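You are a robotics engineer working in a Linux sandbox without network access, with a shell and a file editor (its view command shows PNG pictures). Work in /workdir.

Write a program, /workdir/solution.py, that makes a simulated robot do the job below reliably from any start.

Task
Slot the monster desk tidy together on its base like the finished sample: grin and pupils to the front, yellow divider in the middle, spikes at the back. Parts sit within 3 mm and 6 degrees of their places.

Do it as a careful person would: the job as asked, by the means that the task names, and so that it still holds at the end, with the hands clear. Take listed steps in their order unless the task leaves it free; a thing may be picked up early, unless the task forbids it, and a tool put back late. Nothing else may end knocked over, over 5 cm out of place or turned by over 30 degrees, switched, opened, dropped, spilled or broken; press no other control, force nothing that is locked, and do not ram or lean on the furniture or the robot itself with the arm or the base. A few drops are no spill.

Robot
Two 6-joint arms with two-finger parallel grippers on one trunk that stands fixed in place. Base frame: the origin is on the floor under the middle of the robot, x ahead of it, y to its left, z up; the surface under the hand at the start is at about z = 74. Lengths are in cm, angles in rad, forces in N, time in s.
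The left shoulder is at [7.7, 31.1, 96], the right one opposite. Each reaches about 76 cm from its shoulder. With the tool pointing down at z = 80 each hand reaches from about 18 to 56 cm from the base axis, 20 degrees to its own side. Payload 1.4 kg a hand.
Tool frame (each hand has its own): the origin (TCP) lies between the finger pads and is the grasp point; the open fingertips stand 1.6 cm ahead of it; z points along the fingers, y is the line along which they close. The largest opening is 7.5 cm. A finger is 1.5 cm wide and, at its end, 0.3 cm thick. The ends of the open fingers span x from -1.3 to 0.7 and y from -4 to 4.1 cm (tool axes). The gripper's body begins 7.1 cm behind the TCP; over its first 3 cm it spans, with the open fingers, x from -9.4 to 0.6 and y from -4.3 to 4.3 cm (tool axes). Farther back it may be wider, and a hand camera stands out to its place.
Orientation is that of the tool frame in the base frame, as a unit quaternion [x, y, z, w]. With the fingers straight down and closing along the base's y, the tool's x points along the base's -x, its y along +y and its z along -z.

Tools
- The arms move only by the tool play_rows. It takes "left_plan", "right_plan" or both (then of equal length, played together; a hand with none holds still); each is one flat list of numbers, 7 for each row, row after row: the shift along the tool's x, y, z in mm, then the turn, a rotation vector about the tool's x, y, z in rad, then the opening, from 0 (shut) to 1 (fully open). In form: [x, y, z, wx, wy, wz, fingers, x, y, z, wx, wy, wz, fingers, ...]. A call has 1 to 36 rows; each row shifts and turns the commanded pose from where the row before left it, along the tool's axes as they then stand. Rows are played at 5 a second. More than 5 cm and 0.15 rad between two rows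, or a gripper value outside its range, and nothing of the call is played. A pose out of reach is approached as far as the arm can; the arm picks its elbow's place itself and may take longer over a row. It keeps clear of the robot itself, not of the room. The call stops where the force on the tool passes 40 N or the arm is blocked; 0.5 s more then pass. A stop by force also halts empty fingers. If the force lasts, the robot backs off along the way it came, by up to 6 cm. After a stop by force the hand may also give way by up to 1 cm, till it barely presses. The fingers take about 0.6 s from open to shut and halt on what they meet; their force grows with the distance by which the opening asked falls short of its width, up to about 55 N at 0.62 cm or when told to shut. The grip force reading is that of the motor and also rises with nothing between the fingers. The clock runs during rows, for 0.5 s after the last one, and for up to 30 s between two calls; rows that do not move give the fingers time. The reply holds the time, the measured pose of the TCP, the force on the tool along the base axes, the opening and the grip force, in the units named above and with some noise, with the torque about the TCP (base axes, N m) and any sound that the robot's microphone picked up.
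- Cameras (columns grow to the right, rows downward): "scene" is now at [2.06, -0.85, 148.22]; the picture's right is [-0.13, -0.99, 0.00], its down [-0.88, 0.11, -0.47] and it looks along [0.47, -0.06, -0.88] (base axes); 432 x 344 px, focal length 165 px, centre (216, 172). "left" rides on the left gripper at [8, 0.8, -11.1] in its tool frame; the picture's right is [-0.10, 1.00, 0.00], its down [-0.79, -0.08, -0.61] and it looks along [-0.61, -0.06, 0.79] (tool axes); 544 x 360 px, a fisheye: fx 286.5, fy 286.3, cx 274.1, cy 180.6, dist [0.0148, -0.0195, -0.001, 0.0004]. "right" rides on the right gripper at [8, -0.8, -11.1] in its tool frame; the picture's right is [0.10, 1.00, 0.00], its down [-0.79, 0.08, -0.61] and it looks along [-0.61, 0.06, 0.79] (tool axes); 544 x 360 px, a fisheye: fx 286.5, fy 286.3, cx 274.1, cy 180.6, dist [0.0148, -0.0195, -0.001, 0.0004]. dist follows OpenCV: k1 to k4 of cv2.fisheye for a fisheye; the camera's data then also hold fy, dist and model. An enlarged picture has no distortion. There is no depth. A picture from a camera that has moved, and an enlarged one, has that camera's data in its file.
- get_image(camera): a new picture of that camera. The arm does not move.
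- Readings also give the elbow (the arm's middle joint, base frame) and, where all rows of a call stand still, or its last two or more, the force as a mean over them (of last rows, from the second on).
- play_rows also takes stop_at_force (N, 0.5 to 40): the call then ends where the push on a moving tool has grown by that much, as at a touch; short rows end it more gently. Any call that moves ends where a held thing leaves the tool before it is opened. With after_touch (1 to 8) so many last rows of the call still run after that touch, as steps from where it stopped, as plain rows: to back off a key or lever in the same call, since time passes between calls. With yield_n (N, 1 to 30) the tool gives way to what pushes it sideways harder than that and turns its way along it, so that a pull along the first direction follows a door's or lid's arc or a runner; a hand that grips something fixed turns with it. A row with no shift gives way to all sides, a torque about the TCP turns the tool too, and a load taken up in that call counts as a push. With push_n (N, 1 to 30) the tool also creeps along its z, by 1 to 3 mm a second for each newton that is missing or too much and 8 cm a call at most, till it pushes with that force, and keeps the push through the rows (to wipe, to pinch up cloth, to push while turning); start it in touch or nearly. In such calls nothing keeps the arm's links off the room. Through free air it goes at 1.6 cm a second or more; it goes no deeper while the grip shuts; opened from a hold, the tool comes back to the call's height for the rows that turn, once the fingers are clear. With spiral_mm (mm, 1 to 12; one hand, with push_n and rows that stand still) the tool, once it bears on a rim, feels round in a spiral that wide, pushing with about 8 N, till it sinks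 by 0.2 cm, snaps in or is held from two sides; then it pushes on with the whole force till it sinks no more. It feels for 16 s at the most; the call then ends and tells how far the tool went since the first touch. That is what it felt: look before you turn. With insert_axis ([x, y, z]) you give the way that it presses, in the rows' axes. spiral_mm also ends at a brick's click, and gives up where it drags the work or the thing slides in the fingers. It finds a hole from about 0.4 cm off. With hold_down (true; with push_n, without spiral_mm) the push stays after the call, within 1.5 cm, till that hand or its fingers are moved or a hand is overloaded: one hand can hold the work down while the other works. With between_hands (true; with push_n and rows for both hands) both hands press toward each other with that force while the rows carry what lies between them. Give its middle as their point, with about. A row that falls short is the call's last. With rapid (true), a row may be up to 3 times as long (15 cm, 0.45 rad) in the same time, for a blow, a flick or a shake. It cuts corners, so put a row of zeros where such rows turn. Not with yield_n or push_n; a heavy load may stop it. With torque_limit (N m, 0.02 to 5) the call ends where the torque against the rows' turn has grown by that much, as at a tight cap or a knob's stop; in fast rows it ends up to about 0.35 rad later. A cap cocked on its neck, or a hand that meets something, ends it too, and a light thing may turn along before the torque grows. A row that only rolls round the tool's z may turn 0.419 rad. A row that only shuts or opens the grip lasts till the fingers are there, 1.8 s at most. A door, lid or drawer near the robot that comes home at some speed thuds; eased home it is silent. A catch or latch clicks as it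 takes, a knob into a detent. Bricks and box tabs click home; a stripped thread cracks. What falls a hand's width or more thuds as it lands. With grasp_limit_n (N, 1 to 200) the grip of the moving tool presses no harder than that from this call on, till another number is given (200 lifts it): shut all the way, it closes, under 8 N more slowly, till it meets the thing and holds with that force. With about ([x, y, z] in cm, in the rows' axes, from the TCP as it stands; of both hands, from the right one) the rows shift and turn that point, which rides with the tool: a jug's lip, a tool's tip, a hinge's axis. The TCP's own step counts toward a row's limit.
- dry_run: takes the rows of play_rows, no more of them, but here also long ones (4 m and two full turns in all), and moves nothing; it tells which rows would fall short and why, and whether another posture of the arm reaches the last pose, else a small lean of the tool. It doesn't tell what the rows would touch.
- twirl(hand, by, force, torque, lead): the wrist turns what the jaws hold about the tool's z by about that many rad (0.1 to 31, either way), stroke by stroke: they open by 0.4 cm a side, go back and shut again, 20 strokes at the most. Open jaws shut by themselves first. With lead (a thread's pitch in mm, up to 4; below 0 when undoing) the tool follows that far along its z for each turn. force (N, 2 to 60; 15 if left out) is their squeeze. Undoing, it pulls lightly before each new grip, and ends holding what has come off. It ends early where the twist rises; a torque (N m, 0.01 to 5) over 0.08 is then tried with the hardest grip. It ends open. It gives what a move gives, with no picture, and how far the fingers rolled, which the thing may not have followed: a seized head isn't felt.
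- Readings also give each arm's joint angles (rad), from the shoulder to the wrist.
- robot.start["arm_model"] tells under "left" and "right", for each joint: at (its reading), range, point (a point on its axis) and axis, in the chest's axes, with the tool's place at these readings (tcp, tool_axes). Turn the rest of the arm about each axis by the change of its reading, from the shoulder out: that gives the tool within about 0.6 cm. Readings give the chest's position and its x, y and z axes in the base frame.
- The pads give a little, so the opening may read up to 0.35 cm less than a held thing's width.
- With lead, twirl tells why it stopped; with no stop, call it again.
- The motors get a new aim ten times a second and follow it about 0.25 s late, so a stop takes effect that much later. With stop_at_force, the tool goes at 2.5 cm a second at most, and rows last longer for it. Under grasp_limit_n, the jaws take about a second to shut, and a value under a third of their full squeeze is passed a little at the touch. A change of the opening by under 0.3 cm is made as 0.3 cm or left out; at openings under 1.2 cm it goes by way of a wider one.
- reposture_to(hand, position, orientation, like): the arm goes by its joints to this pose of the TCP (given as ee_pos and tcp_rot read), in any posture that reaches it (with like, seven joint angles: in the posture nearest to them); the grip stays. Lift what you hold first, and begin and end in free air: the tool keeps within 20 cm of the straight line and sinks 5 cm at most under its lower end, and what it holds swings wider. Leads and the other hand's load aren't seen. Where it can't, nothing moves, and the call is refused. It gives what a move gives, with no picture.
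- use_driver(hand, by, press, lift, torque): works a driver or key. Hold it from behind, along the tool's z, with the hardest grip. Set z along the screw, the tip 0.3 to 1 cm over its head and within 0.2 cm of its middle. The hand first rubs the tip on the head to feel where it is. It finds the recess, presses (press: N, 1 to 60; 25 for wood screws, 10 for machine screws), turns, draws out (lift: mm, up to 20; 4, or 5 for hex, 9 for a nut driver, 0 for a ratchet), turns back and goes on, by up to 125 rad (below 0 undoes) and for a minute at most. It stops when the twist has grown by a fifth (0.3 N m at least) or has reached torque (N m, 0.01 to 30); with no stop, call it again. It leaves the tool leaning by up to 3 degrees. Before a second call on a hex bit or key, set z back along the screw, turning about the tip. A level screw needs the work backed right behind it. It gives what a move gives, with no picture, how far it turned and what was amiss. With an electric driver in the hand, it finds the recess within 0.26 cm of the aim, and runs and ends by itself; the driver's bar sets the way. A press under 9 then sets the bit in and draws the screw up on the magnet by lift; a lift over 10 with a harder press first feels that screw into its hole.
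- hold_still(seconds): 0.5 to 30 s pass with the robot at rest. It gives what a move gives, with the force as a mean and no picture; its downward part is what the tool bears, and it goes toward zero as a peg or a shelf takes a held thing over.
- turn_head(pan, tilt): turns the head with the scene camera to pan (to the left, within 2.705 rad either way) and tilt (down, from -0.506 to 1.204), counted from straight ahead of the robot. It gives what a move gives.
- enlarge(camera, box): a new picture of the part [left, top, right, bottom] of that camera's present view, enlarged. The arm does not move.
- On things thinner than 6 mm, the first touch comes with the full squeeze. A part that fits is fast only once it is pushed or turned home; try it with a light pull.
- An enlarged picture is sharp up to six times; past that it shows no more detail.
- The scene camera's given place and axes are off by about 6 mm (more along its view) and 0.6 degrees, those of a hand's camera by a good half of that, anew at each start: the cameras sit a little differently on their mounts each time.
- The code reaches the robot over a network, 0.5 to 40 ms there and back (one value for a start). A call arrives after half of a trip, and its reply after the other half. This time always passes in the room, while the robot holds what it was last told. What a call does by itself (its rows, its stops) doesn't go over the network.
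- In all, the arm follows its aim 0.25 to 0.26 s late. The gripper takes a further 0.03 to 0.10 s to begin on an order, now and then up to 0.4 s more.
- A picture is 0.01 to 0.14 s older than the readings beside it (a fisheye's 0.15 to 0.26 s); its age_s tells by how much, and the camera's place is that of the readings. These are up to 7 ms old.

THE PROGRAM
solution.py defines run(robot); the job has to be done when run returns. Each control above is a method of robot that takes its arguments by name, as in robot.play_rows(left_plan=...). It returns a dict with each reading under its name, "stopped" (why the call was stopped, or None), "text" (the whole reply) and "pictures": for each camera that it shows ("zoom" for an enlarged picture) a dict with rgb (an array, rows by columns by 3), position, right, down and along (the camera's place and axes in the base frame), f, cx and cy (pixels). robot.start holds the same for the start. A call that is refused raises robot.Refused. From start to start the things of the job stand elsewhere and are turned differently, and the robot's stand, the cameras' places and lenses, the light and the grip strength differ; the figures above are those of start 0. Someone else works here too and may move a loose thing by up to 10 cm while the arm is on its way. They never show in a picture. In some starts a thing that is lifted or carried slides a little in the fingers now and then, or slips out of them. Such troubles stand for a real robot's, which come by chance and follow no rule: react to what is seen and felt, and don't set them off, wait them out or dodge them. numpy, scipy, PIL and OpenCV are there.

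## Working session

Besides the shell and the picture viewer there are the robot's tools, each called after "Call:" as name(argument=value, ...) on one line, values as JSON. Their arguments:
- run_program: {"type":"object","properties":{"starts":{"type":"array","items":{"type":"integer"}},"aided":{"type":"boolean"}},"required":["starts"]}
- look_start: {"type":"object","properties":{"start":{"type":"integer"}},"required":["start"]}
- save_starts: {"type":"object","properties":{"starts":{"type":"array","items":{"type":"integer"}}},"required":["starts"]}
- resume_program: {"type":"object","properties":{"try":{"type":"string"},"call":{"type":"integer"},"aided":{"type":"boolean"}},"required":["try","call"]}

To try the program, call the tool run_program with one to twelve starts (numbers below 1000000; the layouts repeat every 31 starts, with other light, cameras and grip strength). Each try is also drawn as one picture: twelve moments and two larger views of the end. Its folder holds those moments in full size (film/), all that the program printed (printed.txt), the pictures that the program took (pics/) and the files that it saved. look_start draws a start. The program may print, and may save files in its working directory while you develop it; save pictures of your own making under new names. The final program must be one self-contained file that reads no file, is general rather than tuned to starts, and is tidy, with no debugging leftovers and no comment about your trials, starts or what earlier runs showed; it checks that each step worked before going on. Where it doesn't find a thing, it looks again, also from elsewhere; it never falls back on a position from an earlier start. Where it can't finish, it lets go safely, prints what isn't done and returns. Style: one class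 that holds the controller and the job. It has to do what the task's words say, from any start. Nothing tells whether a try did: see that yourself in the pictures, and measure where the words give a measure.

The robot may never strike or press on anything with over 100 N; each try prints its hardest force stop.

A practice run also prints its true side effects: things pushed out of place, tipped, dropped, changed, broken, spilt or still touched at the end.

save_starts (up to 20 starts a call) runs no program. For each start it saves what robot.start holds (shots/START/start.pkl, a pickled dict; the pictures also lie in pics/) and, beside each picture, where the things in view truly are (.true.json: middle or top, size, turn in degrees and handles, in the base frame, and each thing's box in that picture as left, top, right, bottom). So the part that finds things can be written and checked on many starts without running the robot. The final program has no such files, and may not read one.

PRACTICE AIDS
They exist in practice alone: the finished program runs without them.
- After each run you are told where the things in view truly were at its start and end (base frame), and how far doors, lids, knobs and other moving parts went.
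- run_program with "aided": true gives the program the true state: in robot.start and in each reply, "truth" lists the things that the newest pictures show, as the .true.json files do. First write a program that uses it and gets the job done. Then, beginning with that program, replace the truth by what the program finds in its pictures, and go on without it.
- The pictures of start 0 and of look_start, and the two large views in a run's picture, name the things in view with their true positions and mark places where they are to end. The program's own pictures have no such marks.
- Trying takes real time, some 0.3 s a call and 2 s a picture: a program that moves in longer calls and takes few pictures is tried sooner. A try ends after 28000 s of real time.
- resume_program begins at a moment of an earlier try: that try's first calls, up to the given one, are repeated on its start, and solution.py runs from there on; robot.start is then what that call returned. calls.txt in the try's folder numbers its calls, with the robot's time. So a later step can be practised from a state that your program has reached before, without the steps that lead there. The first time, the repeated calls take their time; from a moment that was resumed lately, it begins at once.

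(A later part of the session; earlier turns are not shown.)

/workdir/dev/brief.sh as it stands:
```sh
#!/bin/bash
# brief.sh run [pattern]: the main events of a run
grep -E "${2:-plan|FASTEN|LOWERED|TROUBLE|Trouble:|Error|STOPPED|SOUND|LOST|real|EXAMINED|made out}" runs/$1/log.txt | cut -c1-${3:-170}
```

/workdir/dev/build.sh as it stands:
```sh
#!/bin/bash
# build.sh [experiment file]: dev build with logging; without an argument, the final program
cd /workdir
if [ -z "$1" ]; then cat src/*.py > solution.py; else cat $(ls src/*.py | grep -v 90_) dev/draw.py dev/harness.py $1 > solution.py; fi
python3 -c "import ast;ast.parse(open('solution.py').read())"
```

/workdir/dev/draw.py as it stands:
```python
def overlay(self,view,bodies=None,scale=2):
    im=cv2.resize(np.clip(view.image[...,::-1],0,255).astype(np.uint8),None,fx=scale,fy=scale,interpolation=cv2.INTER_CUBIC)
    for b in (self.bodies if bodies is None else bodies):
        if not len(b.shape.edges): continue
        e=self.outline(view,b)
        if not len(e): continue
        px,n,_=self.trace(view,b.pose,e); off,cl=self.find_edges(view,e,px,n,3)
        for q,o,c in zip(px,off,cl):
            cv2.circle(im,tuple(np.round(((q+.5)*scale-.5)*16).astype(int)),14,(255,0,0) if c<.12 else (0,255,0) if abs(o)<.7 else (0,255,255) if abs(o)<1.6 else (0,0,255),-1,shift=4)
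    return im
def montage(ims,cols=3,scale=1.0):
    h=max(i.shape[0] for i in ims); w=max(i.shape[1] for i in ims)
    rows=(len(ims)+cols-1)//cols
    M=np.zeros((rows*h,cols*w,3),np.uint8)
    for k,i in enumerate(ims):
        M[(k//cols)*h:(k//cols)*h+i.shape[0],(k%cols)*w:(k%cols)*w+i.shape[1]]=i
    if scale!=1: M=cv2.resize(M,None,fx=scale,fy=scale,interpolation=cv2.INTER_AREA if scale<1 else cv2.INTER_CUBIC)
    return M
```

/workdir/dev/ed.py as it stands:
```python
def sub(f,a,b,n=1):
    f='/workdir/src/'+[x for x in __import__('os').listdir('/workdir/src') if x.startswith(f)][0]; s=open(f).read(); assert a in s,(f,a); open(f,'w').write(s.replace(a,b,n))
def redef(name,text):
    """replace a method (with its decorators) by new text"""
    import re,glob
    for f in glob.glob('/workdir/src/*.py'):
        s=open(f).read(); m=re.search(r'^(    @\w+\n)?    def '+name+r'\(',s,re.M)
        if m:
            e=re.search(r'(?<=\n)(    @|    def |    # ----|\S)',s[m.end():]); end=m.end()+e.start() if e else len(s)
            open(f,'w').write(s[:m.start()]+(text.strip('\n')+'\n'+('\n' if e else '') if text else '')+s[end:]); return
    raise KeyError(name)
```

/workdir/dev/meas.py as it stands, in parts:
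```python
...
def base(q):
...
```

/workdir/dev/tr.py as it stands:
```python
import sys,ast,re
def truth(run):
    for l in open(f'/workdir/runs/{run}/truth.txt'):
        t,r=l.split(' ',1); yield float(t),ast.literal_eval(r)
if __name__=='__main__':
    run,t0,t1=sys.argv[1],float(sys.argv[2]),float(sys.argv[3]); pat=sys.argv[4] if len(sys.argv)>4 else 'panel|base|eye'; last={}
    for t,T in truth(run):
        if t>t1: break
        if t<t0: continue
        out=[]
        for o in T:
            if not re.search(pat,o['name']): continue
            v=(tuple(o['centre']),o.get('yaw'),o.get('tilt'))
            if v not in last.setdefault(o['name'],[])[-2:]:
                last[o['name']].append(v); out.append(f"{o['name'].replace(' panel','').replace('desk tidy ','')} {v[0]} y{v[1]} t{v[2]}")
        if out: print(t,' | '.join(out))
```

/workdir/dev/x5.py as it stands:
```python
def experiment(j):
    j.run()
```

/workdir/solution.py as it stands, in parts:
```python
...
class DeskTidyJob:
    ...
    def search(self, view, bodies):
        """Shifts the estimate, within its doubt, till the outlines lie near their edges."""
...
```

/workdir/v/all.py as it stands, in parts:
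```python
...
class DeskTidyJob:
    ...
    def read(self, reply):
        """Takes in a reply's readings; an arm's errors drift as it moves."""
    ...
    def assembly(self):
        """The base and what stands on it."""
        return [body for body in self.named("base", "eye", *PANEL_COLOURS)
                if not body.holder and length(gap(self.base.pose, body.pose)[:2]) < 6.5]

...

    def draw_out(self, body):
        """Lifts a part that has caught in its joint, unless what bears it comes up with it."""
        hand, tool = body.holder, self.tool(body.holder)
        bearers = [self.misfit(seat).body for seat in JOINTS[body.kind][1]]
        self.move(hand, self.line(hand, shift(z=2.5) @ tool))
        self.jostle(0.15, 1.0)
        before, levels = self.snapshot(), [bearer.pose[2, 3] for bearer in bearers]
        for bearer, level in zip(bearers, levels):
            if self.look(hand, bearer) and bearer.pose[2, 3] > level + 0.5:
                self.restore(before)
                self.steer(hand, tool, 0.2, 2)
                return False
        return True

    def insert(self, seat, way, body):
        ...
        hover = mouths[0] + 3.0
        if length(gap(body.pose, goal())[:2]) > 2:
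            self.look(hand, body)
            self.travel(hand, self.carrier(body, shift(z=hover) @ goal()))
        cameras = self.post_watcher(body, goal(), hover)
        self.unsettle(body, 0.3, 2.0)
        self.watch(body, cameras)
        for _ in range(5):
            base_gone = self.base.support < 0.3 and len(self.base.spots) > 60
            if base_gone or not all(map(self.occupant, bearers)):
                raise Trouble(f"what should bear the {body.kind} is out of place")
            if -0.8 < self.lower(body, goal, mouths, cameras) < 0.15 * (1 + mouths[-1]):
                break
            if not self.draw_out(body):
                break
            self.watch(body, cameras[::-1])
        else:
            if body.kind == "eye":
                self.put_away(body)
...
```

View /workdir/v/m.png

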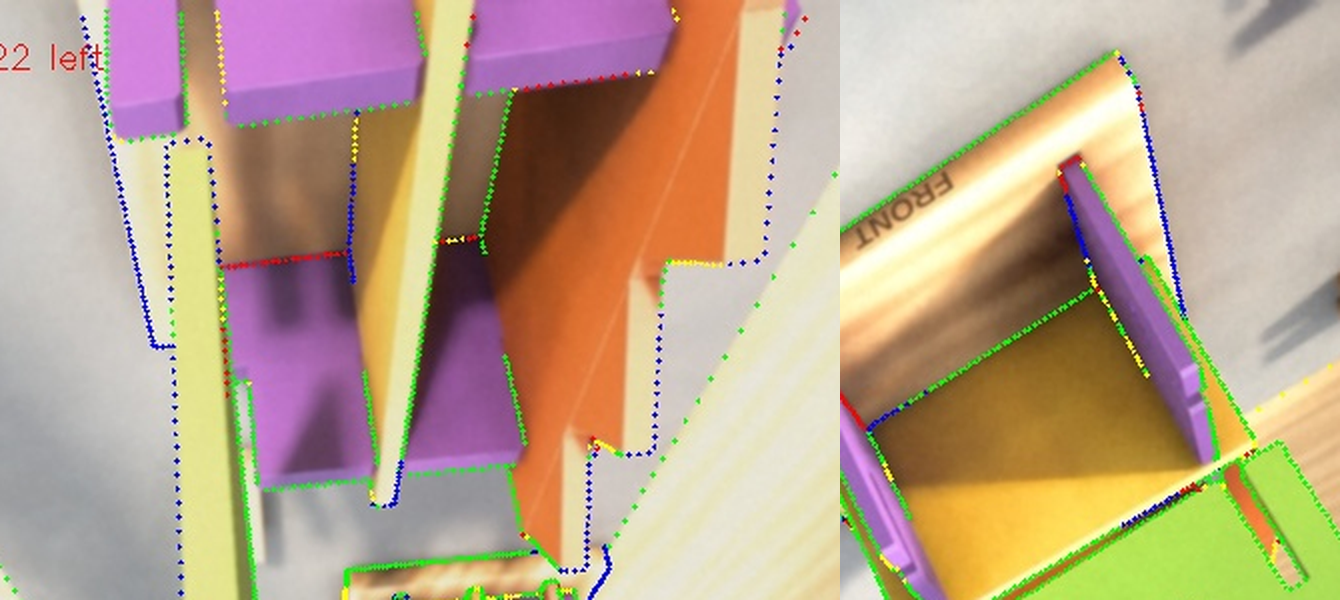

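```bash
cd /workdir && cat > v/e.py <<'E'
exec(open('/workdir/dev/ed.py').read())
sub('70','''            base_gone = self.base.support < 0.3 and len(self.base.spots) > 60
            if base_gone or not all(map(self.occupant, bearers)):
''','''            if self.base_gone() or not all(map(self.occupant, bearers)):
''')
sub('70','''    def draw_out(self, body):''','''    def base_gone(self):
        """Whether the last view belies the base and what stands on it.

        Glare can do that too, so the head's view has the say once it has been asked again.
        """
        count = sum(len(body.spots) for body in self.assembly())
        borne_out = sum(len(body.spots) * body.support for body in self.assembly())
        return self.setbacks < 2 and count > 60 and borne_out < 0.3 * count

    def draw_out(self, body):''')
E
python3 v/e.py; sed -n '/    def fit(self/,/    def snapshot/p' src/30_vision.py; dev/brief.sh 050_start3199 "plan spiked|TAKEN|TROUBLE|EXAMINED spiked" 150 | awk '$1>400 && $1<700' | cut -c1-150
```

```text
    def fit(self, view, bodies):
        """Folds a view of these bodies into the estimate, after a search if that does better.

        Each body is left with its spots in view and its support, the share that was found.
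        """
        before, results = self.snapshot(), []
        for searching in (False, True):
            self.restore(before, view, bodies)
            if searching:
                self.search(view, bodies)
            self.refine(view, bodies, before[0])
            merit = sum(min(len(body.spots), 60) * (body.support - 0.35) for body in bodies)
            findings = [(body.spots, body.support) for body in bodies]
            results.append((merit, self.snapshot(), findings))
            if min([body.support for body in bodies if len(body.spots) > 20], default=0) > 0.8:
                break
        _, after, findings = max(results, key=lambda result: result[0])
        self.restore(after, view, bodies)
        for body, finding in zip(bodies, findings):
            body.spots, body.support = finding

    def snapshot(self):
 410.0 #279 TROUBLE the spiked slipped out of the left hand
 444.3 #302 EXAMINED spiked [55.9 34.5 77.5] z [-1.    0.06 -0.  ] y [-0.    0.01  1.  ] 
 444.3 #302 plan spiked None [61.9 34.1 77.5] 8.57 left [-0.   -0.94 -0.34 -5.97  1.51  2.45] w 1.3 lean 0 hand_over cpu 1.2
 465.7 #319 TROUBLE the left hand missed the spiked
 474.2 #329 plan spiked None [61.4 34.3 78. ] 8.57 left [ 0.   -1.    0.    5.97  1.4   1.9 ] w 1.3 lean 0 hand_over cpu 1.2
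 500.6 #347 TROUBLE the spiked slipped out of the left hand
 534.8 #370 EXAMINED spiked [55.2 34.7 77.2] z [-0.95  0.15 -0.27] y [ 0.27 -0.01 -0.96] 
 534.8 #370 plan spiked None [60.9 33.8 78.8] 8.62 left [ 0.    1.    0.   -5.97 -1.4   1.9 ] w 1.3 lean 0 hand_over cpu 1.2
 554.5 #384 TROUBLE the spiked slipped out of the left hand
 590.4 #407 EXAMINED spiked [54.9 34.5 77.1] z [-0.95  0.15 -0.26] y [ 0.26 -0.01 -0.97] 
 590.4 #407 plan spiked None [60.7 33.6 78.6] 8.81 left [ 0.    0.94 -0.34 -5.97 -1.51  2.45] w 1.3 lean 0 hand_over cpu 1.2
 615.2 #427 TAKEN left 1.15 39.5 rise 3.72
 645.6 #443 TAKEN right 0.53 53.2 rise -0.09
 645.6 #443 plan spiked right [48.2  7.  94.7] 2.06 right [-0.87  0.   -0.5   2.17  0.    8.8 ] w 0.6 lean 0 insert cpu 0.0
```

```bash
cd /workdir && dev/build.sh && awk 'length>100{print FILENAME": "FNR}' solution.py; python3 - <<'E'
import ast,re
s=open('/workdir/solution.py').read(); t=ast.parse(s)
names=[n.name for n in ast.walk(t) if isinstance(n,(ast.FunctionDef,ast.ClassDef))]+[x.id for n in t.body if isinstance(n,ast.Assign) for g in n.targets for x in ast.walk(g) if isinstance(x,ast.Name)]
print('unused',[n for n in names if len(re.findall(r'\b'+n+r'\b',s))<2])
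print('classes',[n.name for n in t.body if isinstance(n,ast.ClassDef)], 'lines',s.count('\n'))
print([l.strip() for l in s.split('\n') if re.search(r'open\(|truth|pickle|print\(|import ',l)])
E
cp -r src bak/src_051; cp solution.py bak/solution_051.py
```

```text
unused ['__init__']
classes ['Trouble', 'DeskTidyJob'] lines 2067
['import contextlib', 'import functools', 'import itertools', 'from types import SimpleNamespace as Record', 'import cv2', 'import numpy as np', 'from numpy.linalg import inv as inverse', 'from scipy.linalg import block_diag', 'from scipy.spatial import ConvexHull', 'from scipy.spatial.transform import Rotation', 'print(f"Setback: {trouble}.")', 'print(f"Not done: {\', \'.join(left)}." if left else "The desk tidy is complete.")']
```

Call:
run_program(starts=[4001,4006,4011,4014,4016,4021,4025,4028])

```text
start 4001: the program ran to its end; ended at 798 s after 530 calls; force stops 0; side effects: none; picture: runs/051_start4001/film.png
truly, at the start (base frame, cm): side panel middle [39.5, 14.5, 79.2], turned -90.0 degrees; side panel middle [39.5, 29.0, 79.2], turned -90.0 degrees; spiked panel middle [52.0, 30.0, 80.9], turned -90.0 degrees; divider panel middle [55.5, 14.5, 78.9], turned -90.0 degrees; face panel middle [41.0, -20.5, 79.5], turned -90.0 degrees; wooden eye middle [49.9, -15.7, 76.4], turned 85.0 degrees; wooden eye middle [33.6, -13.4, 76.4], turned 159.0 degrees; finished desk tidy middle [53.3, -35.5, 81.6], turned -90.0 degrees; desk tidy project board middle [44.5, -3.0, 75.4], turned -90.0 degrees; desk tidy base middle [45.5, -3.0, 75.6], turned -90.0 degrees; red jumper middle [48.3, -69.9, 76.7], its own corners (two of the hem, then the upper outer ends) [[49.2, -60.6, 74.5], [53.5, -81.1, 74.2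], [47.2, -72.0, 74.1], [46.0, -70.7, 74.1]], the middle of its top edge [55.5, -72.4, 74.2], 15% lying open
truly, at the end (base frame, cm): side panel middle [45.5, -8.0, 79.9], turned 0.0 degrees; side panel middle [45.6, 2.0, 79.9], turned 180.0 degrees; spiked panel middle [49.6, -3.0, 82.3], turned -90.0 degrees; divider panel middle [45.6, -3.0, 80.3], turned -91.0 degrees; face panel middle [41.6, -3.0, 80.9], turned -90.0 degrees; wooden eye middle [41.6, -5.6, 85.8], turned -89.0 degrees; wooden eye middle [41.6, -0.4, 85.8], turned -91.0 degrees; finished desk tidy middle [53.3, -35.5, 81.6], turned -90.0 degrees; red jumper middle [48.3, -69.9, 76.7], its own corners (two of the hem, then the upper outer ends) [[49.2, -60.6, 74.5], [53.5, -81.1, 74.2], [47.2, -72.0, 74.1], [46.0, -70.7, 74.1]], the middle of its top edge [55.5, -72.4, 74.2], 15% lying open
The desk tidy is complete.

start 4006: the program ran to its end; ended at 750 s after 480 calls; force stops 0; side effects: none; picture: runs/051_start4006/film.png
truly, at the start (base frame, cm): side panel middle [34.5, 29.5, 79.2], turned -90.0 degrees; side panel middle [34.5, 44.0, 79.2], turned -90.0 degrees; spiked panel middle [47.0, 45.0, 80.9], turned -90.0 degrees; divider panel middle [50.5, 29.5, 78.9], turned -90.0 degrees; face panel middle [36.0, -5.5, 79.5], turned -90.0 degrees; wooden eye middle [26.1, 5.9, 76.4], turned -109.0 degrees; wooden eye middle [22.7, -30.4, 74.8], turned -30.0 degrees; desk tidy base middle [40.5, 12.0, 75.6], turned -90.0 degrees; desk tidy project board middle [39.5, 12.0, 75.4], turned -90.0 degrees; finished desk tidy middle [48.3, -20.5, 81.6], turned -90.0 degrees
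truly, at the end (base frame, cm): side panel middle [40.5, 7.0, 79.9], turned 0.0 degrees; side panel middle [40.5, 17.0, 79.9], turned -180.0 degrees; spiked panel middle [44.6, 12.0, 82.3], turned 90.0 degrees; divider panel middle [40.5, 12.0, 80.3], turned -90.0 degrees; face panel middle [36.5, 11.9, 80.9], turned -90.0 degrees; wooden eye middle [36.5, 14.5, 85.8], turned -90.0 degrees; wooden eye middle [36.5, 9.3, 85.8], turned -90.0 degrees; red jumper middle [43.3, -54.9, 76.7], its own corners (two of the hem, then the upper outer ends) [[44.2, -45.6, 74.5], [48.6, -66.1, 74.2], [42.2, -57.0, 74.1], [41.1, -55.7, 74.1]], the middle of its top edge [50.5, -57.3, 74.2], 15% lying open; desk tidy project board middle [39.5, 12.0, 75.4], turned -90.0 degrees; desk tidy base middle [40.5, 12.0, 75.6], turned -90.0 degrees; finished desk tidy middle [48.3, -20.5, 81.6], turned -90.0 degrees
The desk tidy is complete.

start 4011: the program ran to its end; ended at 903 s after 645 calls; force stops 0; side effects: none; picture: runs/051_start4011/film.png
truly, at the start (base frame, cm): side panel middle [39.5, 9.5, 79.2], turned -90.0 degrees; side panel middle [39.5, 24.0, 79.2], turned -90.0 degrees; spiked panel middle [52.0, 25.0, 80.9], turned -90.0 degrees; divider panel middle [55.5, 9.5, 78.9], turned -90.0 degrees; face panel middle [41.0, -25.5, 79.5], turned -90.0 degrees; wooden eye middle [29.0, -40.1, 76.4], turned -5.0 degrees; wooden eye middle [25.0, -20.6, 74.8], turned 75.0 degrees; desk tidy base middle [45.5, -8.0, 75.6], turned -90.0 degrees; desk tidy project board middle [44.5, -8.0, 75.4], turned -90.0 degrees; finished desk tidy middle [53.3, -40.5, 81.6], turned -90.0 degrees
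truly, at the end (base frame, cm): side panel middle [45.9, -13.1, 79.9], turned 180.0 degrees; side panel middle [45.8, -3.1, 79.9], turned 0.0 degrees; spiked panel middle [49.8, -8.1, 82.3], turned -90.0 degrees; divider panel middle [45.8, -8.1, 80.3], turned -90.0 degrees; face panel middle [41.8, -8.1, 80.9], turned -90.0 degrees; wooden eye middle [41.8, -5.5, 85.8], turned -90.0 degrees; wooden eye middle [41.9, -10.7, 85.8], turned -90.0 degrees; finished desk tidy middle [53.3, -40.5, 81.6], turned -90.0 degrees
Setback: the eye does not go in.
The desk tidy is complete.

start 4014: the program ran to its end; ended at 902 s after 689 calls; force stops 0; side effects: none; picture: runs/051_start4014/film.png
truly, at the start (base frame, cm): side panel middle [49.5, 9.5, 79.2], turned -90.0 degrees; side panel middle [49.5, 24.0, 79.2], turned -90.0 degrees; spiked panel middle [62.0, 25.0, 80.9], turned -90.0 degrees; divider panel middle [65.5, 9.5, 78.9], turned -90.0 degrees; face panel middle [51.0, -25.5, 79.5], turned -90.0 degrees; wooden eye middle [52.5, -50.7, 75.5], turned -4.0 degrees; wooden eye middle [52.0, -42.5, 76.4], turned 149.0 degrees; finished desk tidy middle [63.3, -40.5, 81.6], turned -90.0 degrees
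truly, at the end (base frame, cm): side panel middle [53.8, -12.5, 79.9], turned 179.0 degrees; side panel middle [54.0, -2.5, 79.9], turned -1.0 degrees; spiked panel middle [57.9, -7.6, 82.3], turned -91.0 degrees; divider panel middle [53.9, -7.5, 80.3], turned 89.0 degrees; face panel middle [49.9, -7.4, 80.9], turned -91.0 degrees; wooden eye middle [49.9, -10.0, 85.8], turned -91.0 degrees; wooden eye middle [50.0, -4.8, 85.8], turned -91.0 degrees
truly, parts that move: second right window handle turns from 0 (shut) to 90 (open) degrees: 0 at the start, 0 to 0 on the way, 0 at the end
Setback: the hands cannot meet.
The desk tidy is complete.

start 4016: the program ran to its end; ended at 796 s after 525 calls; force stops 0; side effects: none; picture: runs/051_start4016/film.png
truly, at the start (base frame, cm): side panel middle [44.5, 24.5, 79.2], turned -90.0 degrees; side panel middle [44.5, 39.0, 79.2], turned -90.0 degrees; spiked panel middle [57.0, 40.0, 80.9], turned -90.0 degrees; divider panel middle [60.5, 24.5, 78.9], turned -90.0 degrees; face panel middle [46.0, -10.5, 79.5], turned -90.0 degrees; wooden eye middle [57.7, -6.8, 76.4], turned -107.0 degrees; wooden eye middle [45.4, -36.4, 74.8], turned 39.0 degrees; red jumper middle [53.3, -59.9, 76.7], its own corners (two of the hem, then the upper outer ends) [[54.2, -50.6, 74.5], [58.5, -71.1, 74.2], [52.2, -62.0, 74.1], [51.0, -60.7, 74.1]], the middle of its top edge [60.5, -62.4, 74.2], 15% lying open; finished desk tidy middle [58.3, -25.5, 81.6], turned -90.0 degrees
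truly, at the end (base frame, cm): side panel middle [50.6, 2.0, 79.9], turned 0.0 degrees; side panel middle [50.6, 12.0, 79.9], turned 180.0 degrees; spiked panel middle [54.6, 6.9, 82.3], turned 90.0 degrees; divider panel middle [50.6, 6.9, 80.3], turned -90.0 degrees; face panel middle [46.6, 7.0, 80.9], turned -90.0 degrees; wooden eye middle [46.6, 9.6, 85.8], turned -91.0 degrees; wooden eye middle [46.6, 4.4, 85.8], turned -90.0 degrees; red jumper middle [53.3, -59.9, 76.7], its own corners (two of the hem, then the upper outer ends) [[54.2, -50.6, 74.5], [58.5, -71.1, 74.2], [52.2, -62.0, 74.1], [51.0, -60.7, 74.1]], the middle of its top edge [60.5, -62.4, 74.2], 15% lying open
The desk tidy is complete.

start 4021: the program ran to its end; ended at 674 s after 497 calls; force stops 0; side effects: none; picture: runs/051_start4021/film.png
truly, at the start (base frame, cm): side panel middle [49.5, 14.5, 79.2], turned -90.0 degrees; side panel middle [49.5, 29.0, 79.2], turned -90.0 degrees; spiked panel middle [62.0, 30.0, 80.9], turned -90.0 degrees; divider panel middle [65.5, 14.5, 78.9], turned -90.0 degrees; face panel middle [51.0, -20.5, 79.5], turned -90.0 degrees; wooden eye middle [38.8, -1.0, 76.4], turned 139.0 degrees; wooden eye middle [45.7, -13.9, 76.4], turned 171.0 degrees; finished desk tidy middle [63.3, -35.5, 81.6], turned -90.0 degrees; red jumper middle [58.3, -69.9, 76.7], its own corners (two of the hem, then the upper outer ends) [[59.2, -60.6, 74.5], [63.6, -81.1, 74.2], [57.3, -72.0, 74.1], [56.1, -70.7, 74.1]], the middle of its top edge [65.5, -72.3, 74.2], 15% lying open
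truly, at the end (base frame, cm): side panel middle [52.4, -7.7, 79.9], turned 178.0 degrees; side panel middle [52.7, 2.3, 79.9], turned 178.0 degrees; spiked panel middle [56.5, -2.8, 82.3], turned -92.0 degrees; divider panel middle [52.5, -2.7, 80.3], turned 88.0 degrees; face panel middle [48.5, -2.6, 80.9], turned -92.0 degrees; wooden eye middle [48.6, 0.0, 85.8], turned -92.0 degrees; wooden eye middle [48.4, -5.2, 85.8], turned -91.0 degrees
truly, parts that move: second right window handle turns from 0 (shut) to 90 (open) degrees: 0 at the start, 0 to 0 on the way, 0 at the end
The desk tidy is complete.

start 4025: the program ran to its end; ended at 603 s after 421 calls; force stops 0; side effects: none; picture: runs/051_start4025/film.png
truly, at the start (base frame, cm): side panel middle [39.5, 24.5, 79.2], turned -90.0 degrees; side panel middle [39.5, 39.0, 79.2], turned -90.0 degrees; spiked panel middle [52.0, 40.0, 80.9], turned -90.0 degrees; divider panel middle [55.5, 24.5, 78.9], turned -90.0 degrees; face panel middle [41.0, -10.5, 79.5], turned -90.0 degrees; wooden eye middle [37.8, -28.4, 76.4], turned -54.0 degrees; wooden eye middle [42.4, -26.0, 76.4], turned -132.0 degrees; desk tidy base middle [45.5, 7.0, 75.6], turned -90.0 degrees; finished desk tidy middle [53.3, -25.5, 81.6], turned -90.0 degrees; desk tidy project board middle [44.5, 7.0, 75.4], turned -90.0 degrees
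truly, at the end (base frame, cm): side panel middle [45.6, 2.0, 79.9], turned 180.0 degrees; side panel middle [45.5, 12.0, 79.9], turned 180.0 degrees; spiked panel middle [49.5, 7.0, 82.3], turned 90.0 degrees; divider panel middle [45.5, 7.0, 80.3], turned -90.0 degrees; face panel middle [41.5, 7.1, 80.9], turned -90.0 degrees; wooden eye middle [41.6, 4.5, 85.8], turned -90.0 degrees; wooden eye middle [41.6, 9.7, 85.8], turned -90.0 degrees; red jumper middle [48.3, -59.9, 76.7], its own corners (two of the hem, then the upper outer ends) [[49.2, -50.6, 74.5], [53.6, -71.1, 74.2], [47.3, -62.0, 74.1], [46.1, -60.7, 74.1]], the middle of its top edge [55.5, -62.3, 74.2], 15% lying open
The desk tidy is complete.

start 4028: the program ran to its end; ended at 580 s after 442 calls; force stops 0; side effects: none; picture: runs/051_start4028/film.png
truly, at the start (base frame, cm): side panel middle [39.5, 9.5, 79.2], turned -90.0 degrees; side panel middle [39.5, 24.0, 79.2], turned -90.0 degrees; spiked panel middle [52.0, 25.0, 80.9], turned -90.0 degrees; divider panel middle [55.5, 9.5, 78.9], turned -90.0 degrees; face panel middle [41.0, -25.5, 79.5], turned -90.0 degrees; wooden eye middle [31.4, -7.8, 76.4], turned -25.0 degrees; wooden eye middle [32.8, -36.6, 76.4], turned 180.0 degrees; desk tidy base middle [45.5, -8.0, 75.6], turned -90.0 degrees; desk tidy project board middle [44.5, -8.0, 75.4], turned -90.0 degrees; finished desk tidy middle [53.3, -40.5, 81.6], turned -90.0 degrees
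truly, at the end (base frame, cm): side panel middle [45.6, -13.0, 79.9], turned -180.0 degrees; side panel middle [45.6, -3.0, 79.9], turned 0.0 degrees; spiked panel middle [49.6, -7.9, 82.3], turned -90.0 degrees; divider panel middle [45.6, -8.0, 80.3], turned -90.0 degrees; face panel middle [41.6, -8.0, 80.9], turned -90.0 degrees; wooden eye middle [41.6, -5.4, 85.8], turned -89.0 degrees; wooden eye middle [41.6, -10.6, 85.8], turned -89.0 degrees; finished desk tidy middle [53.3, -40.5, 81.6], turned -90.0 degrees
The desk tidy is complete.
```

View /workdir/runs/051_start4011/film.png

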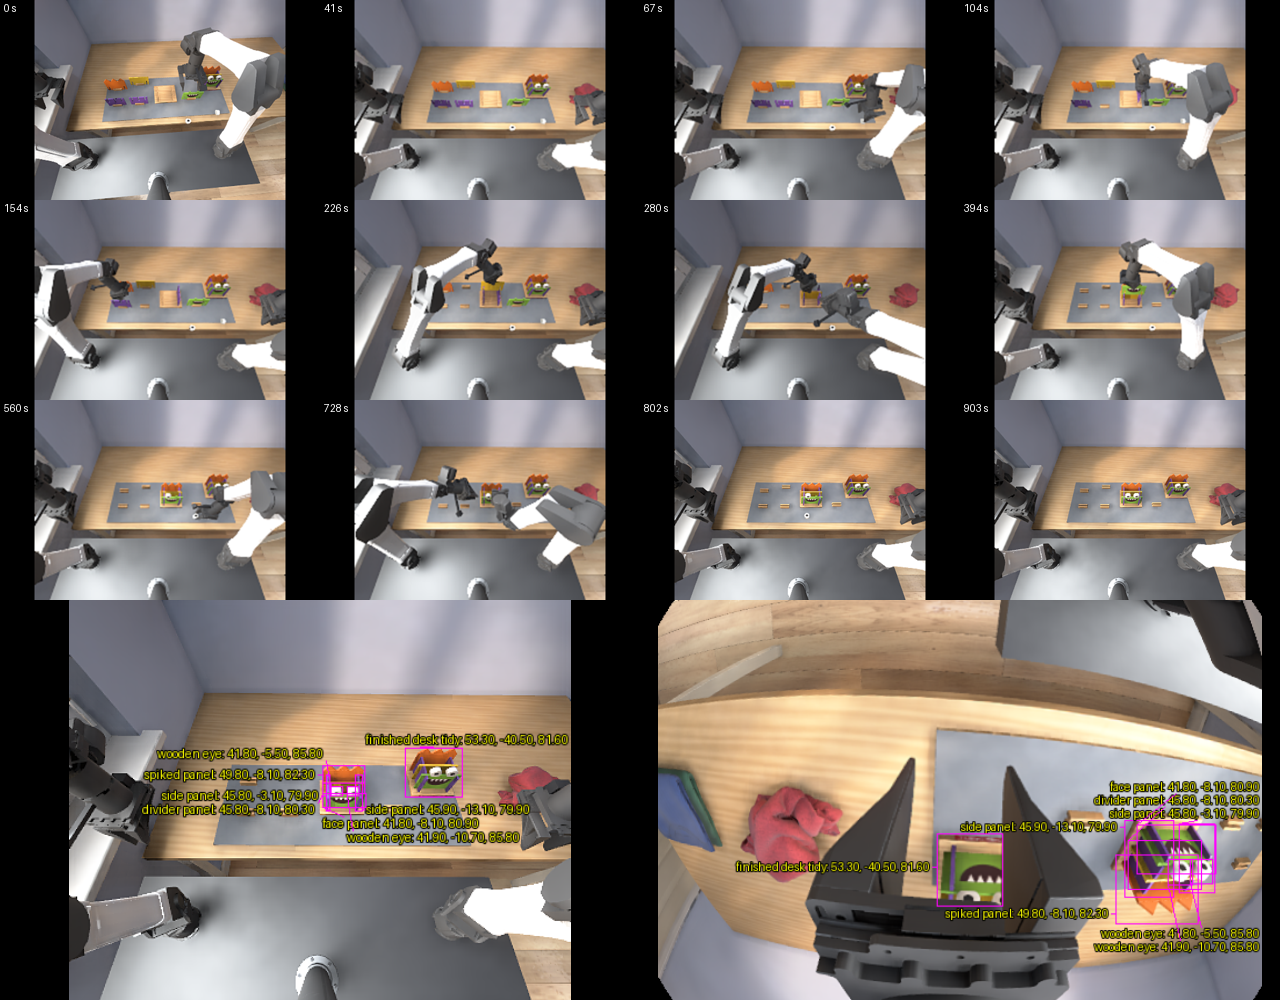

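```bash
cd /workdir; dev/build.sh dev/x5.py
```

```text
(no output)
```

Call:
run_program(starts=[4011,4014], aided=true)

```text
start 4011: the program ran to its end; ended at 735 s after 515 calls; force stops 0; side effects: none; picture: runs/052_start4011/film.png
truly, at the start (base frame, cm): side panel middle [39.5, 9.5, 79.2], turned -90.0 degrees; side panel middle [39.5, 24.0, 79.2], turned -90.0 degrees; spiked panel middle [52.0, 25.0, 80.9], turned -90.0 degrees; divider panel middle [55.5, 9.5, 78.9], turned -90.0 degrees; face panel middle [41.0, -25.5, 79.5], turned -90.0 degrees; wooden eye middle [29.0, -40.1, 76.4], turned -5.0 degrees; wooden eye middle [25.0, -20.6, 74.8], turned 75.0 degrees; desk tidy base middle [45.5, -8.0, 75.6], turned -90.0 degrees; desk tidy project board middle [44.5, -8.0, 75.4], turned -90.0 degrees; finished desk tidy middle [53.3, -40.5, 81.6], turned -90.0 degrees
truly, at the end (base frame, cm): side panel middle [45.9, -13.0, 79.9], turned 180.0 degrees; side panel middle [45.9, -3.0, 79.9], turned 0.0 degrees; spiked panel middle [49.9, -8.0, 82.3], turned -90.0 degrees; divider panel middle [45.9, -8.0, 80.3], turned -90.0 degrees; face panel middle [41.9, -7.9, 80.9], turned -90.0 degrees; wooden eye middle [42.0, -5.3, 85.8], turned -90.0 degrees; wooden eye middle [42.0, -10.5, 85.8], turned -91.0 degrees; finished desk tidy middle [53.3, -40.5, 81.6], turned -90.0 degrees
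The desk tidy is complete.

start 4014: the program ran to its end; ended at 765 s after 532 calls; force stops 0; side effects: none; picture: runs/052_start4014/film.png
truly, at the start (base frame, cm): side panel middle [49.5, 9.5, 79.2], turned -90.0 degrees; side panel middle [49.5, 24.0, 79.2], turned -90.0 degrees; spiked panel middle [62.0, 25.0, 80.9], turned -90.0 degrees; divider panel middle [65.5, 9.5, 78.9], turned -90.0 degrees; face panel middle [51.0, -25.5, 79.5], turned -90.0 degrees; wooden eye middle [52.5, -50.7, 75.5], turned -4.0 degrees; wooden eye middle [52.0, -42.5, 76.4], turned 149.0 degrees; finished desk tidy middle [63.3, -40.5, 81.6], turned -90.0 degrees
truly, at the end (base frame, cm): side panel middle [52.8, -13.1, 79.9], turned 180.0 degrees; side panel middle [52.9, -3.1, 79.9], turned 0.0 degrees; spiked panel middle [56.8, -8.1, 82.3], turned -91.0 degrees; divider panel middle [52.8, -8.1, 80.3], turned 89.0 degrees; face panel middle [48.8, -8.0, 80.9], turned -90.0 degrees; wooden eye middle [48.8, -10.6, 85.8], turned -90.0 degrees; wooden eye middle [48.8, -5.4, 85.8], turned -92.0 degrees
Setback: the divider slipped out of the left hand.
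The desk tidy is complete.
```

```bash
cd /workdir && dev/build.sh; dev/brief.sh 052_start4011 "plan eye|TROUBLE|TAKEN|LOWERED" 150 | tail -22 | cut -c1-150; dev/brief.sh 052_start4014 "plan |TROUBLE" 150 | tail -22 | cut -c1-130
```

```text
  94.4 #46 TAKEN right 0.51 45.0 rise 3.66
 123.6 #74 LOWERED -0.0mm F [-1.0, 0.1, 2.7] now [-0.6  0.5  1.2  0.   0.   0. ]
 155.5 #91 TAKEN left 0.51 50.1 rise 3.75
 180.8 #116 LOWERED 0.2mm F [-0.8, 1.8, 0.3] now [ 0.  -0.1  0.9 -0.3  0.2 -0.3]
 215.2 #138 TAKEN left 0.51 37.1 rise 3.66
 261.8 #183 LOWERED -0.2mm F [-0.5, 0.9, 1.3] now [ 1.7 -0.7  0.6  0.1 -0.3 -0.3]
 295.1 #201 TAKEN left 0.54 49.5 rise 3.89
 344.7 #248 LOWERED -0.1mm F [-1.5, 0.0, 0.3] now [-0.3 -0.1  1.4 -0.2  0.3  0.2]
 375.9 #265 TAKEN right 0.51 37.0 rise 3.20
 425.0 #311 LOWERED -0.3mm F [0.9, 0.6, -0.2] now [-0.5 -0.5  0.6 -0.  -0.1 -0. ]
 455.3 #322 plan eye None [ 25.7 -21.1  75. ] 6.69 right [ 0.    0.97  0.26  0.   -1.3   0.95] w 3.4 lean 0 set_down cpu 8.5
 455.3 #322 plan eye None [ 28.3 -40.2  75. ] 0.38 right [ 0.   0.  -1.   0.   0.   2.1] w 3.4 lean 0 insert cpu 0.0
 480.0 #333 TAKEN right 3.3 37.5 rise 3.36
 516.8 #372 LOWERED 0.9mm F [2.0, 0.5, 1.9] now [-0.8 -0.4  1.7  0.1  0.3  0.2]
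 521.5 #377 plan eye None [ 25.7 -21.   74.9] 6.67 right [ 0.    0.97  0.26  0.   -1.3   0.95] w 3.4 lean 0 set_down cpu 8.6
 555.5 #388 TAKEN right 3.3 38.0 rise 3.32
 569.8 #399 LOWERED -1.4mm F [0.1, -0.4, 1.3] now [ 0.4  0.5 -0.   0.6  0.2 -0.2]
 576.3 #405 plan eye None [ 33.7 -44.9  75.7] 1.52 right [-0.    0.97 -0.26  0.   -1.3   1.65] w 3.4 lean 0 insert cpu 0.1
 597.5 #416 TAKEN right 3.3 39.1 rise 3.27
 640.7 #445 LOWERED 12.1mm F [-0.8, -0.5, 1.1] now [-1.1  2.5 12.8  1.2  0.7 -0.2]
 671.2 #474 LOWERED 9.3mm F [-1.1, -0.9, 1.5] now [ 0.6  3.1 10.7  1.7  1.1 -0.8]
 704.3 #504 LOWERED -0.1mm F [-1.3, -0.4, 1.2] now [ 0.7  2.1  1.2  1.5  1.2 -0.9]
  72.5 #33 plan side None [50.1 10.1 74.9] 0.38 right [-0.77  0.   -0.64  2.15  0.    7.53] w 0.6 lean 0 insert cpu 0.1
  72.5 #33 plan side None [50.1 24.6 74.9] 2.34 left [ 0.87  0.   -0.5   1.83  0.    7.5 ] w 0.6 lean 0 insert cpu 0.1
 130.5 #81 plan side None [50.1 24.6 74.9] 0.14 left [ 0.5   0.   -0.87 -2.1   0.    7.57] w 0.6 lean 0 insert cpu 0.0
 187.7 #121 plan divider None [66.2 10.1 74.9] 14.10 left [-0.    0.77 -0.64  5.97 -1.41  2.93] w 1.3 lean 0 hand_over cpu 3.7
 222.1 #143 TROUBLE the divider slipped out of the left hand
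 257.2 #166 plan divider None [66.  10.6 75. ] 14.01 left [-0.   -0.77 -0.64 -5.97  1.41  2.93] w 1.3 lean 0 hand_over cpu 3.3
 307.0 #199 plan divider right [36.3  5.6 93.6] 5.36 right [-0.98  0.   -0.17  5.8   0.    6.03] w 0.6 lean 0 hand_over cpu 1.4
 339.2 #216 plan divider left [40.2 -6.5 99.7] 1.51 left [ 0.87  0.   -0.5  -0.17  0.    6.8 ] w 0.6 lean 0 insert cpu 0.0
 392.5 #269 plan spiked None [62.6 25.7 74.9] 10.34 left [-0.    0.77 -0.64 -5.97 -1.41  2.93] w 1.3 lean 0 hand_over cpu 1.3
 451.4 #305 plan spiked right [43.1  8.3 96.1] 1.87 right [-0.87  0.   -0.5   5.77  0.   10.2 ] w 0.6 lean 0 insert cpu 0.0
 511.0 #362 plan face None [ 51.7 -25.   74.9] 0.14 right [-0.5   0.   -0.87  0.1   0.    6.87] w 0.6 lean 0 insert cpu 0.1
 590.9 #430 plan eye None [ 52.7 -42.   75. ] 0.42 right [-0.61  0.   -0.79  0.55  0.    2.01] w 1.6 lean 0 insert cpu 0.1
 590.9 #430 plan eye None [ 53.2 -50.3  74.1] 3.41 right [ 0.26  0.   -0.97 -0.23  0.    2.17] w 1.6 lean 0 set_down cpu 5.7
 672.8 #479 plan eye None [ 53.2 -50.2  74.1] 3.58 right [ 0.13  0.   -0.99 -0.12  0.    2.19] w 1.6 lean 0 insert cpu 0.1
```

```bash
cd /workdir && dev/brief.sh 052_start4011 "." 230 | awk '$1>597 && $1<705' | grep -v steer | sed -E 's/ cam ([0-9.]+)mm [0-9.]+d/ c\1/; s/(sam|sid|div|spi):[0-9]+\/[0-9.]+ //g; s/ F \[.*//' | cut -c1-130 | head -64; python3 dev/tr.py 052_start4011 600 705 "eye|face" | cut -c1-130 | head -40
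```

```text
 597.5 #416 TAKEN right 3.3 39.1 rise 3.27
 597.5 #417     look 178 right c0.0 eye*:90/0.92 d[-0.   0.7 -0.7 -3.6 -0.1 -0.2] 
 614.9 #421     look 179 right c2.4 fac:190/0.99 eye*:67/0.44 eye:64/0.88 d[ 0.5 -1.4 -3.6  0.8 -0.3  0. ] 
 614.9 #422     look 180 left c0.8 fac:224/0.98 bas:214/0.84 eye:38/0.66 eye:75/0.97  
 618.2 #424     look 181 right c0.5 fac:215/0.97 eye*:71/0.46 eye:59/0.83 d[ 0.4  0.3  0.1  0.7  0.1 -0.1] 
 618.2 #424   off [ 0.3  0.7 27.2  1.  -0.3 -0.1]
 620.0 #426     look 182 right c0.3 fac:244/0.98 bas:26/0.81 eye*:81/0.46 eye:58/0.81 d[ 0.3  0.2 -0.3  0.2 -0.  -0. ] 
 620.0 #427     look 183 left c0.2 fac:218/0.96 bas:214/0.85 eye:37/0.81 eye:75/0.96  
 620.0 #427   off [-0.  -0.3 20.3 -0.   0.1  0.3]
 622.2 #429     look 184 right c0.1 fac:277/0.98 bas:46/0.76 eye*:81/0.53 eye:58/0.81 d[-0.  -1.  -0.6 -0.4  0.  -0. ] 
 622.2 #430     look 185 left c0.1 fac:203/0.97 bas:214/0.85 eye:35/0.26 eye:75/0.93  
 622.2 #430   off [ 0.8 -1.4 15.1 -0.8  0.2 -0.2]
 625.3 #432     look 186 right c0.2 fac:271/0.97 bas:43/0.86 eye*:78/0.60 eye:58/0.81 d[ 0.3 -0.3 -0.  -0.7  0.1 -0.1] 
 625.3 #433     look 187 left c0.1 fac:199/0.98 bas:214/0.85 eye:34/0.32 eye:75/0.97  
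 625.3 #433   off [-0.4 -0.1 14.8 -0.7  0.2 -0. ]
 627.5 #435     look 188 right c0.2 fac:279/0.97 bas:45/0.82 eye*:70/0.32 eye:65/0.74 d[ 0.3  0.1  0.   0.   0.  -0.1] 
 627.5 #436     look 189 left c0.1 fac:194/0.98 bas:214/0.85 eye:29/0.62 eye:75/0.96  
 627.5 #436   off [ 0.1 -0.4 12.5  0.9 -0.  -0. ]
 630.7 #438     look 190 right c0.2 fac:276/0.97 bas:46/0.80 eye*:64/0.49 eye:65/0.78 d[-0.1  1.4 -0.3  0.2  0.   0.1] 
 630.7 #438   off [-0.8  1.2 11.4  1.   0.3 -0.2]
 632.9 #440     look 191 right c0.1 fac:274/0.97 bas:47/0.66 eye*:66/0.51 eye:65/0.78 d[-0.1  1.   0.6  0.2  0.  -0. ] 
 632.9 #440   off [-1.3  2.5 11.9  0.7  0.4 -0.3]
 635.5 #442     look 192 right c0.1 fac:274/0.96 bas:47/0.70 eye*:73/0.44 eye:65/0.75 d[-0.1  0.3  0.2  0.2  0.  -0. ] 
 635.5 #442   off [-1.4  2.4 11.9  0.7  0.6 -0.4]
 637.9 #444     look 193 right c0.1 fac:277/0.96 bas:48/0.65 eye*:67/0.43 eye:63/0.76 d[-0.1  0.7  0.5  0.3  0.  -0. ] 
 637.9 #444   off [-1.   2.7 12.1  0.8  0.7 -0.2]
 640.7 #445 LOWERED 12.1mm
 642.2 #447     look 194 right c1.0 fac*:177/0.97 eye:89/0.39 eye:61/0.75 d[ 0.3 -0.3 -0.  -0.  -0.  -0.1] 
 642.2 #448     look 195 left c0.2 fac:224/0.97 bas:214/0.85 eye:37/0.54 eye:75/0.88  
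 642.2 #449     look 196 right c0.0 fac:203/0.98 eye*:70/0.45 eye:61/0.82 d[-0.  -0.3 -0.2  0.3  0.  -0. ] 
 645.7 #451     look 197 right c0.6 fac:215/0.98 eye*:86/0.51 eye:61/0.70 d[-0.9 -0.   0.3  0.2  0.   0.1] 
 645.7 #451   off [-1.7  0.8 28.1  0.5  0.2  0.3]
 648.1 #453     look 198 right c0.2 fac:245/0.97 bas:27/0.85 eye*:81/0.49 eye:59/0.81 d[ 0.1 -0.5 -0.1 -0.1  0.  -0. ] 
 648.1 #454     look 199 left c0.1 fac:218/0.99 bas:215/0.83 eye:35/0.57 eye:75/0.92  
 648.1 #454   off [-0.7 -1.5 19.2  1.1  0.1  0.1]
 650.7 #456     look 200 right c0.4 fac:280/0.97 bas:48/0.77 eye*:81/0.52 eye:59/0.81 d[-0.4 -0.3 -0.1 -0.4  0.   0.1] 
 650.7 #457     look 201 left c0.2 fac:206/0.98 bas:215/0.85 eye:32/0.41 eye:75/0.95  
 650.7 #457   off [ 1.3 -2.9 14.8 -0.2 -0.2  0.1]
 653.6 #459     look 202 right c0.1 fac:259/0.97 bas:39/0.87 eye*:81/0.55 eye:59/0.81 d[-0.   0.1  0.  -0.1 -0.   0. ] 
 653.6 #460     look 203 left c0.1 fac:210/0.96 bas:215/0.85 eye:31/0.48 eye:75/0.93  
 653.6 #460   off [-0.9  1.3 16.1 -0.3  0.5 -0.2]
 656.2 #462     look 204 right c0.4 fac:269/0.96 bas:44/0.68 eye*:84/0.60 eye:59/0.76 d[ 0.6  0.7  0.  -0.2 -0.  -0.1] 
 656.2 #463     look 205 left c0.2 fac:202/0.98 bas:215/0.84 eye:32/0.59 eye:75/0.93  
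 656.2 #463   off [-0.4  1.  14.4 -0.5  0.1 -0.1]
 659.0 #465     look 206 right c0.1 fac:284/0.97 bas:55/0.71 eye*:76/0.57 eye:59/0.76 d[-0.2  0.5  0.2  0.2  0.   0. ] 
 659.0 #465   off [ 0.9  0.7 11.8  0.1  0.3 -0.1]
 661.3 #467     look 207 right c0.1 fac:279/0.97 bas:56/0.66 eye*:60/0.58 eye:59/0.80 d[ 0.2  0.7  0.3  0.2 -0.  -0.1] 
 661.3 #467   off [ 0.8  1.5 10.6  0.8  0.1 -0.4]
 663.5 #469     look 208 right c0.1 fac:279/0.96 bas:58/0.64 eye*:58/0.55 eye:59/0.85 d[-0.   0.3  0.3  0.  -0.   0. ] 
 663.5 #469   off [ 0.3  1.3 10.   0.6  0.3 -0.3]
 665.6 #471     look 209 right c0.2 fac:279/0.97 bas:58/0.62 eye*:58/0.53 eye:59/0.83 d[-0.1  0.   0.2  0.3  0.  -0. ] 
 665.6 #471   off [ 0.   1.2  9.7  0.9  0.3 -0.2]
 668.4 #473     look 210 right c0.6 fac:277/0.97 bas:56/0.62 eye*:61/0.54 eye:62/0.77 d[-0.2  0.1  0.8 -0.   0.   0. ] 
 668.4 #473   off [-0.5  2.1  9.3  1.4  1.1 -0.4]
 671.2 #474 LOWERED 9.3mm
 672.7 #476     look 211 right c1.6 fac*:199/0.98 eye:89/0.46 eye:61/0.84 d[ 2.1  0.3 -0.  -0.  -0.  -0.4] 
 672.7 #477     look 212 left c0.3 fac:225/0.99 bas:213/0.85 eye:35/0.29 eye:75/0.92  
 672.7 #478     look 213 right c0.1 fac:215/0.98 bas:6/0.17 eye*:81/0.54 eye:61/0.84 d[-0.1 -0.2 -0.2 -0.1  0.   0. ] 
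 676.4 #480     look 214 right c0.2 fac:219/0.99 bas:9/0.67 eye*:89/0.52 eye:60/0.82 d[ 0.1  0.   0.3  0.5 -0.  -0. ] 
 676.4 #481     look 215 left c0.1 fac:225/0.99 bas:213/0.85 eye:33/0.33 eye:75/0.93  
 676.4 #481   off [-1.3  0.9 24.2  0.9  0.5  0. ]
 679.3 #483     look 216 right c0.3 fac:258/0.98 bas:40/0.57 eye*:81/0.52 eye:59/0.80 d[-0.3 -0.7 -0.2 -0.2  0.   0.1] 
 679.3 #484     look 217 left c0.1 fac:216/0.99 bas:213/0.86 eye:30/0.67 eye:75/0.96  
 679.3 #484   off [ 0.3 -2.3 17.6 -0.5 -0.2  0.1]
605.8 face (41.6, -8.1, 80.9) y-90.0 t0 | wooden eye (41.6, -5.5, 85.8) y-90.0 t0 | wooden eye (41.4, -10.3, 100.8) y-90.0 t5
608.9 wooden eye (41.6, -10.8, 90.0) y-91.0 t3
614.9 wooden eye (41.6, -5.5, 85.8) y-90.0 t0
618.2 wooden eye (41.7, -10.7, 88.5) y-91.0 t2
620.0 wooden eye (41.6, -10.7, 87.8) y-90.0 t1
620.0 wooden eye (41.6, -5.5, 85.8) y-90.0 t0
622.2 wooden eye (41.6, -10.8, 87.4) y-91.0 t1
625.3 wooden eye (41.7, -10.6, 87.4) y-90.0 t2
625.3 wooden eye (41.6, -5.5, 85.8) y-90.0 t0
625.3 wooden eye (41.7, -10.6, 87.3) y-90.0 t2
627.5 wooden eye (41.9, -10.7, 87.1) y-91.0 t3
627.5 wooden eye (41.6, -5.5, 85.8) y-90.0 t0
630.7 wooden eye (41.7, -5.5, 85.8) y-90.0 t0 | wooden eye (41.9, -10.6, 87.0) y-91.0 t3
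632.9 wooden eye (41.9, -10.5, 87.0) y-91.0 t2
632.9 wooden eye (41.7, -5.5, 85.8) y-90.0 t0
635.5 wooden eye (41.6, -5.5, 85.8) y-90.0 t0 | wooden eye (41.9, -10.5, 87.0) y-91.0 t2
637.9 wooden eye (41.8, -10.6, 87.0) y-91.0 t2
637.9 wooden eye (41.6, -5.5, 85.8) y-90.0 t0
640.7 wooden eye (41.7, -5.5, 85.8) y-90.0 t0 | wooden eye (41.8, -10.6, 87.0) y-91.0 t2
642.2 wooden eye (41.6, -5.5, 85.8) y-90.0 t0 | wooden eye (41.8, -10.7, 89.1) y-91.0 t1
645.7 wooden eye (41.6, -10.5, 88.6) y-90.0 t0
645.7 wooden eye (41.6, -5.5, 85.8) y-90.0 t0
648.1 wooden eye (41.6, -10.6, 87.8) y-90.0 t1
650.7 wooden eye (41.5, -10.8, 87.4) y-90.0 t1
650.7 wooden eye (41.6, -5.5, 85.8) y-90.0 t0
650.7 wooden eye (41.6, -10.8, 87.4) y-90.0 t1
653.6 wooden eye (41.9, -10.6, 87.5) y-91.0 t1
653.6 wooden eye (41.6, -5.5, 85.8) y-90.0 t0
656.2 wooden eye (41.9, -10.6, 87.3) y-91.0 t1
659.0 wooden eye (41.8, -10.7, 87.0) y-91.0 t1
659.0 wooden eye (41.6, -5.5, 85.8) y-90.0 t0
661.3 face (41.6, -8.1, 80.9) y-90.0 t1 | wooden eye (41.7, -5.4, 85.8) y-90.0 t1 | wooden eye (41.8, -10.7, 86.9) y-91.0 t1
663.5 wooden eye (41.8, -10.7, 86.8) y-91.0 t1
663.5 wooden eye (41.7, -5.4, 85.8) y-90.0 t1
665.6 wooden eye (41.8, -10.6, 86.8) y-91.0 t1
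668.4 face (41.7, -8.0, 80.9) y-90.0 t1 | wooden eye (41.8, -5.4, 85.8) y-90.0 t1 | wooden eye (41.9, -10.5, 86.8) y-91.0 t3
671.2 wooden eye (41.9, -5.4, 85.8) y-90.0 t1 | wooden eye (42.0, -10.5, 86.8) y-91.0 t3
672.7 face (41.7, -8.0, 80.9) y-90.0 t0 | wooden eye (41.8, -5.4, 85.8) y-90.0 t0 | wooden eye (41.7, -10.5, 88.5) y-90.0 t4
676.4 wooden eye (41.9, -10.4, 88.3) y-90.0 t4
676.4 wooden eye (41.8, -5.4, 85.8) y-90.0 t0
```

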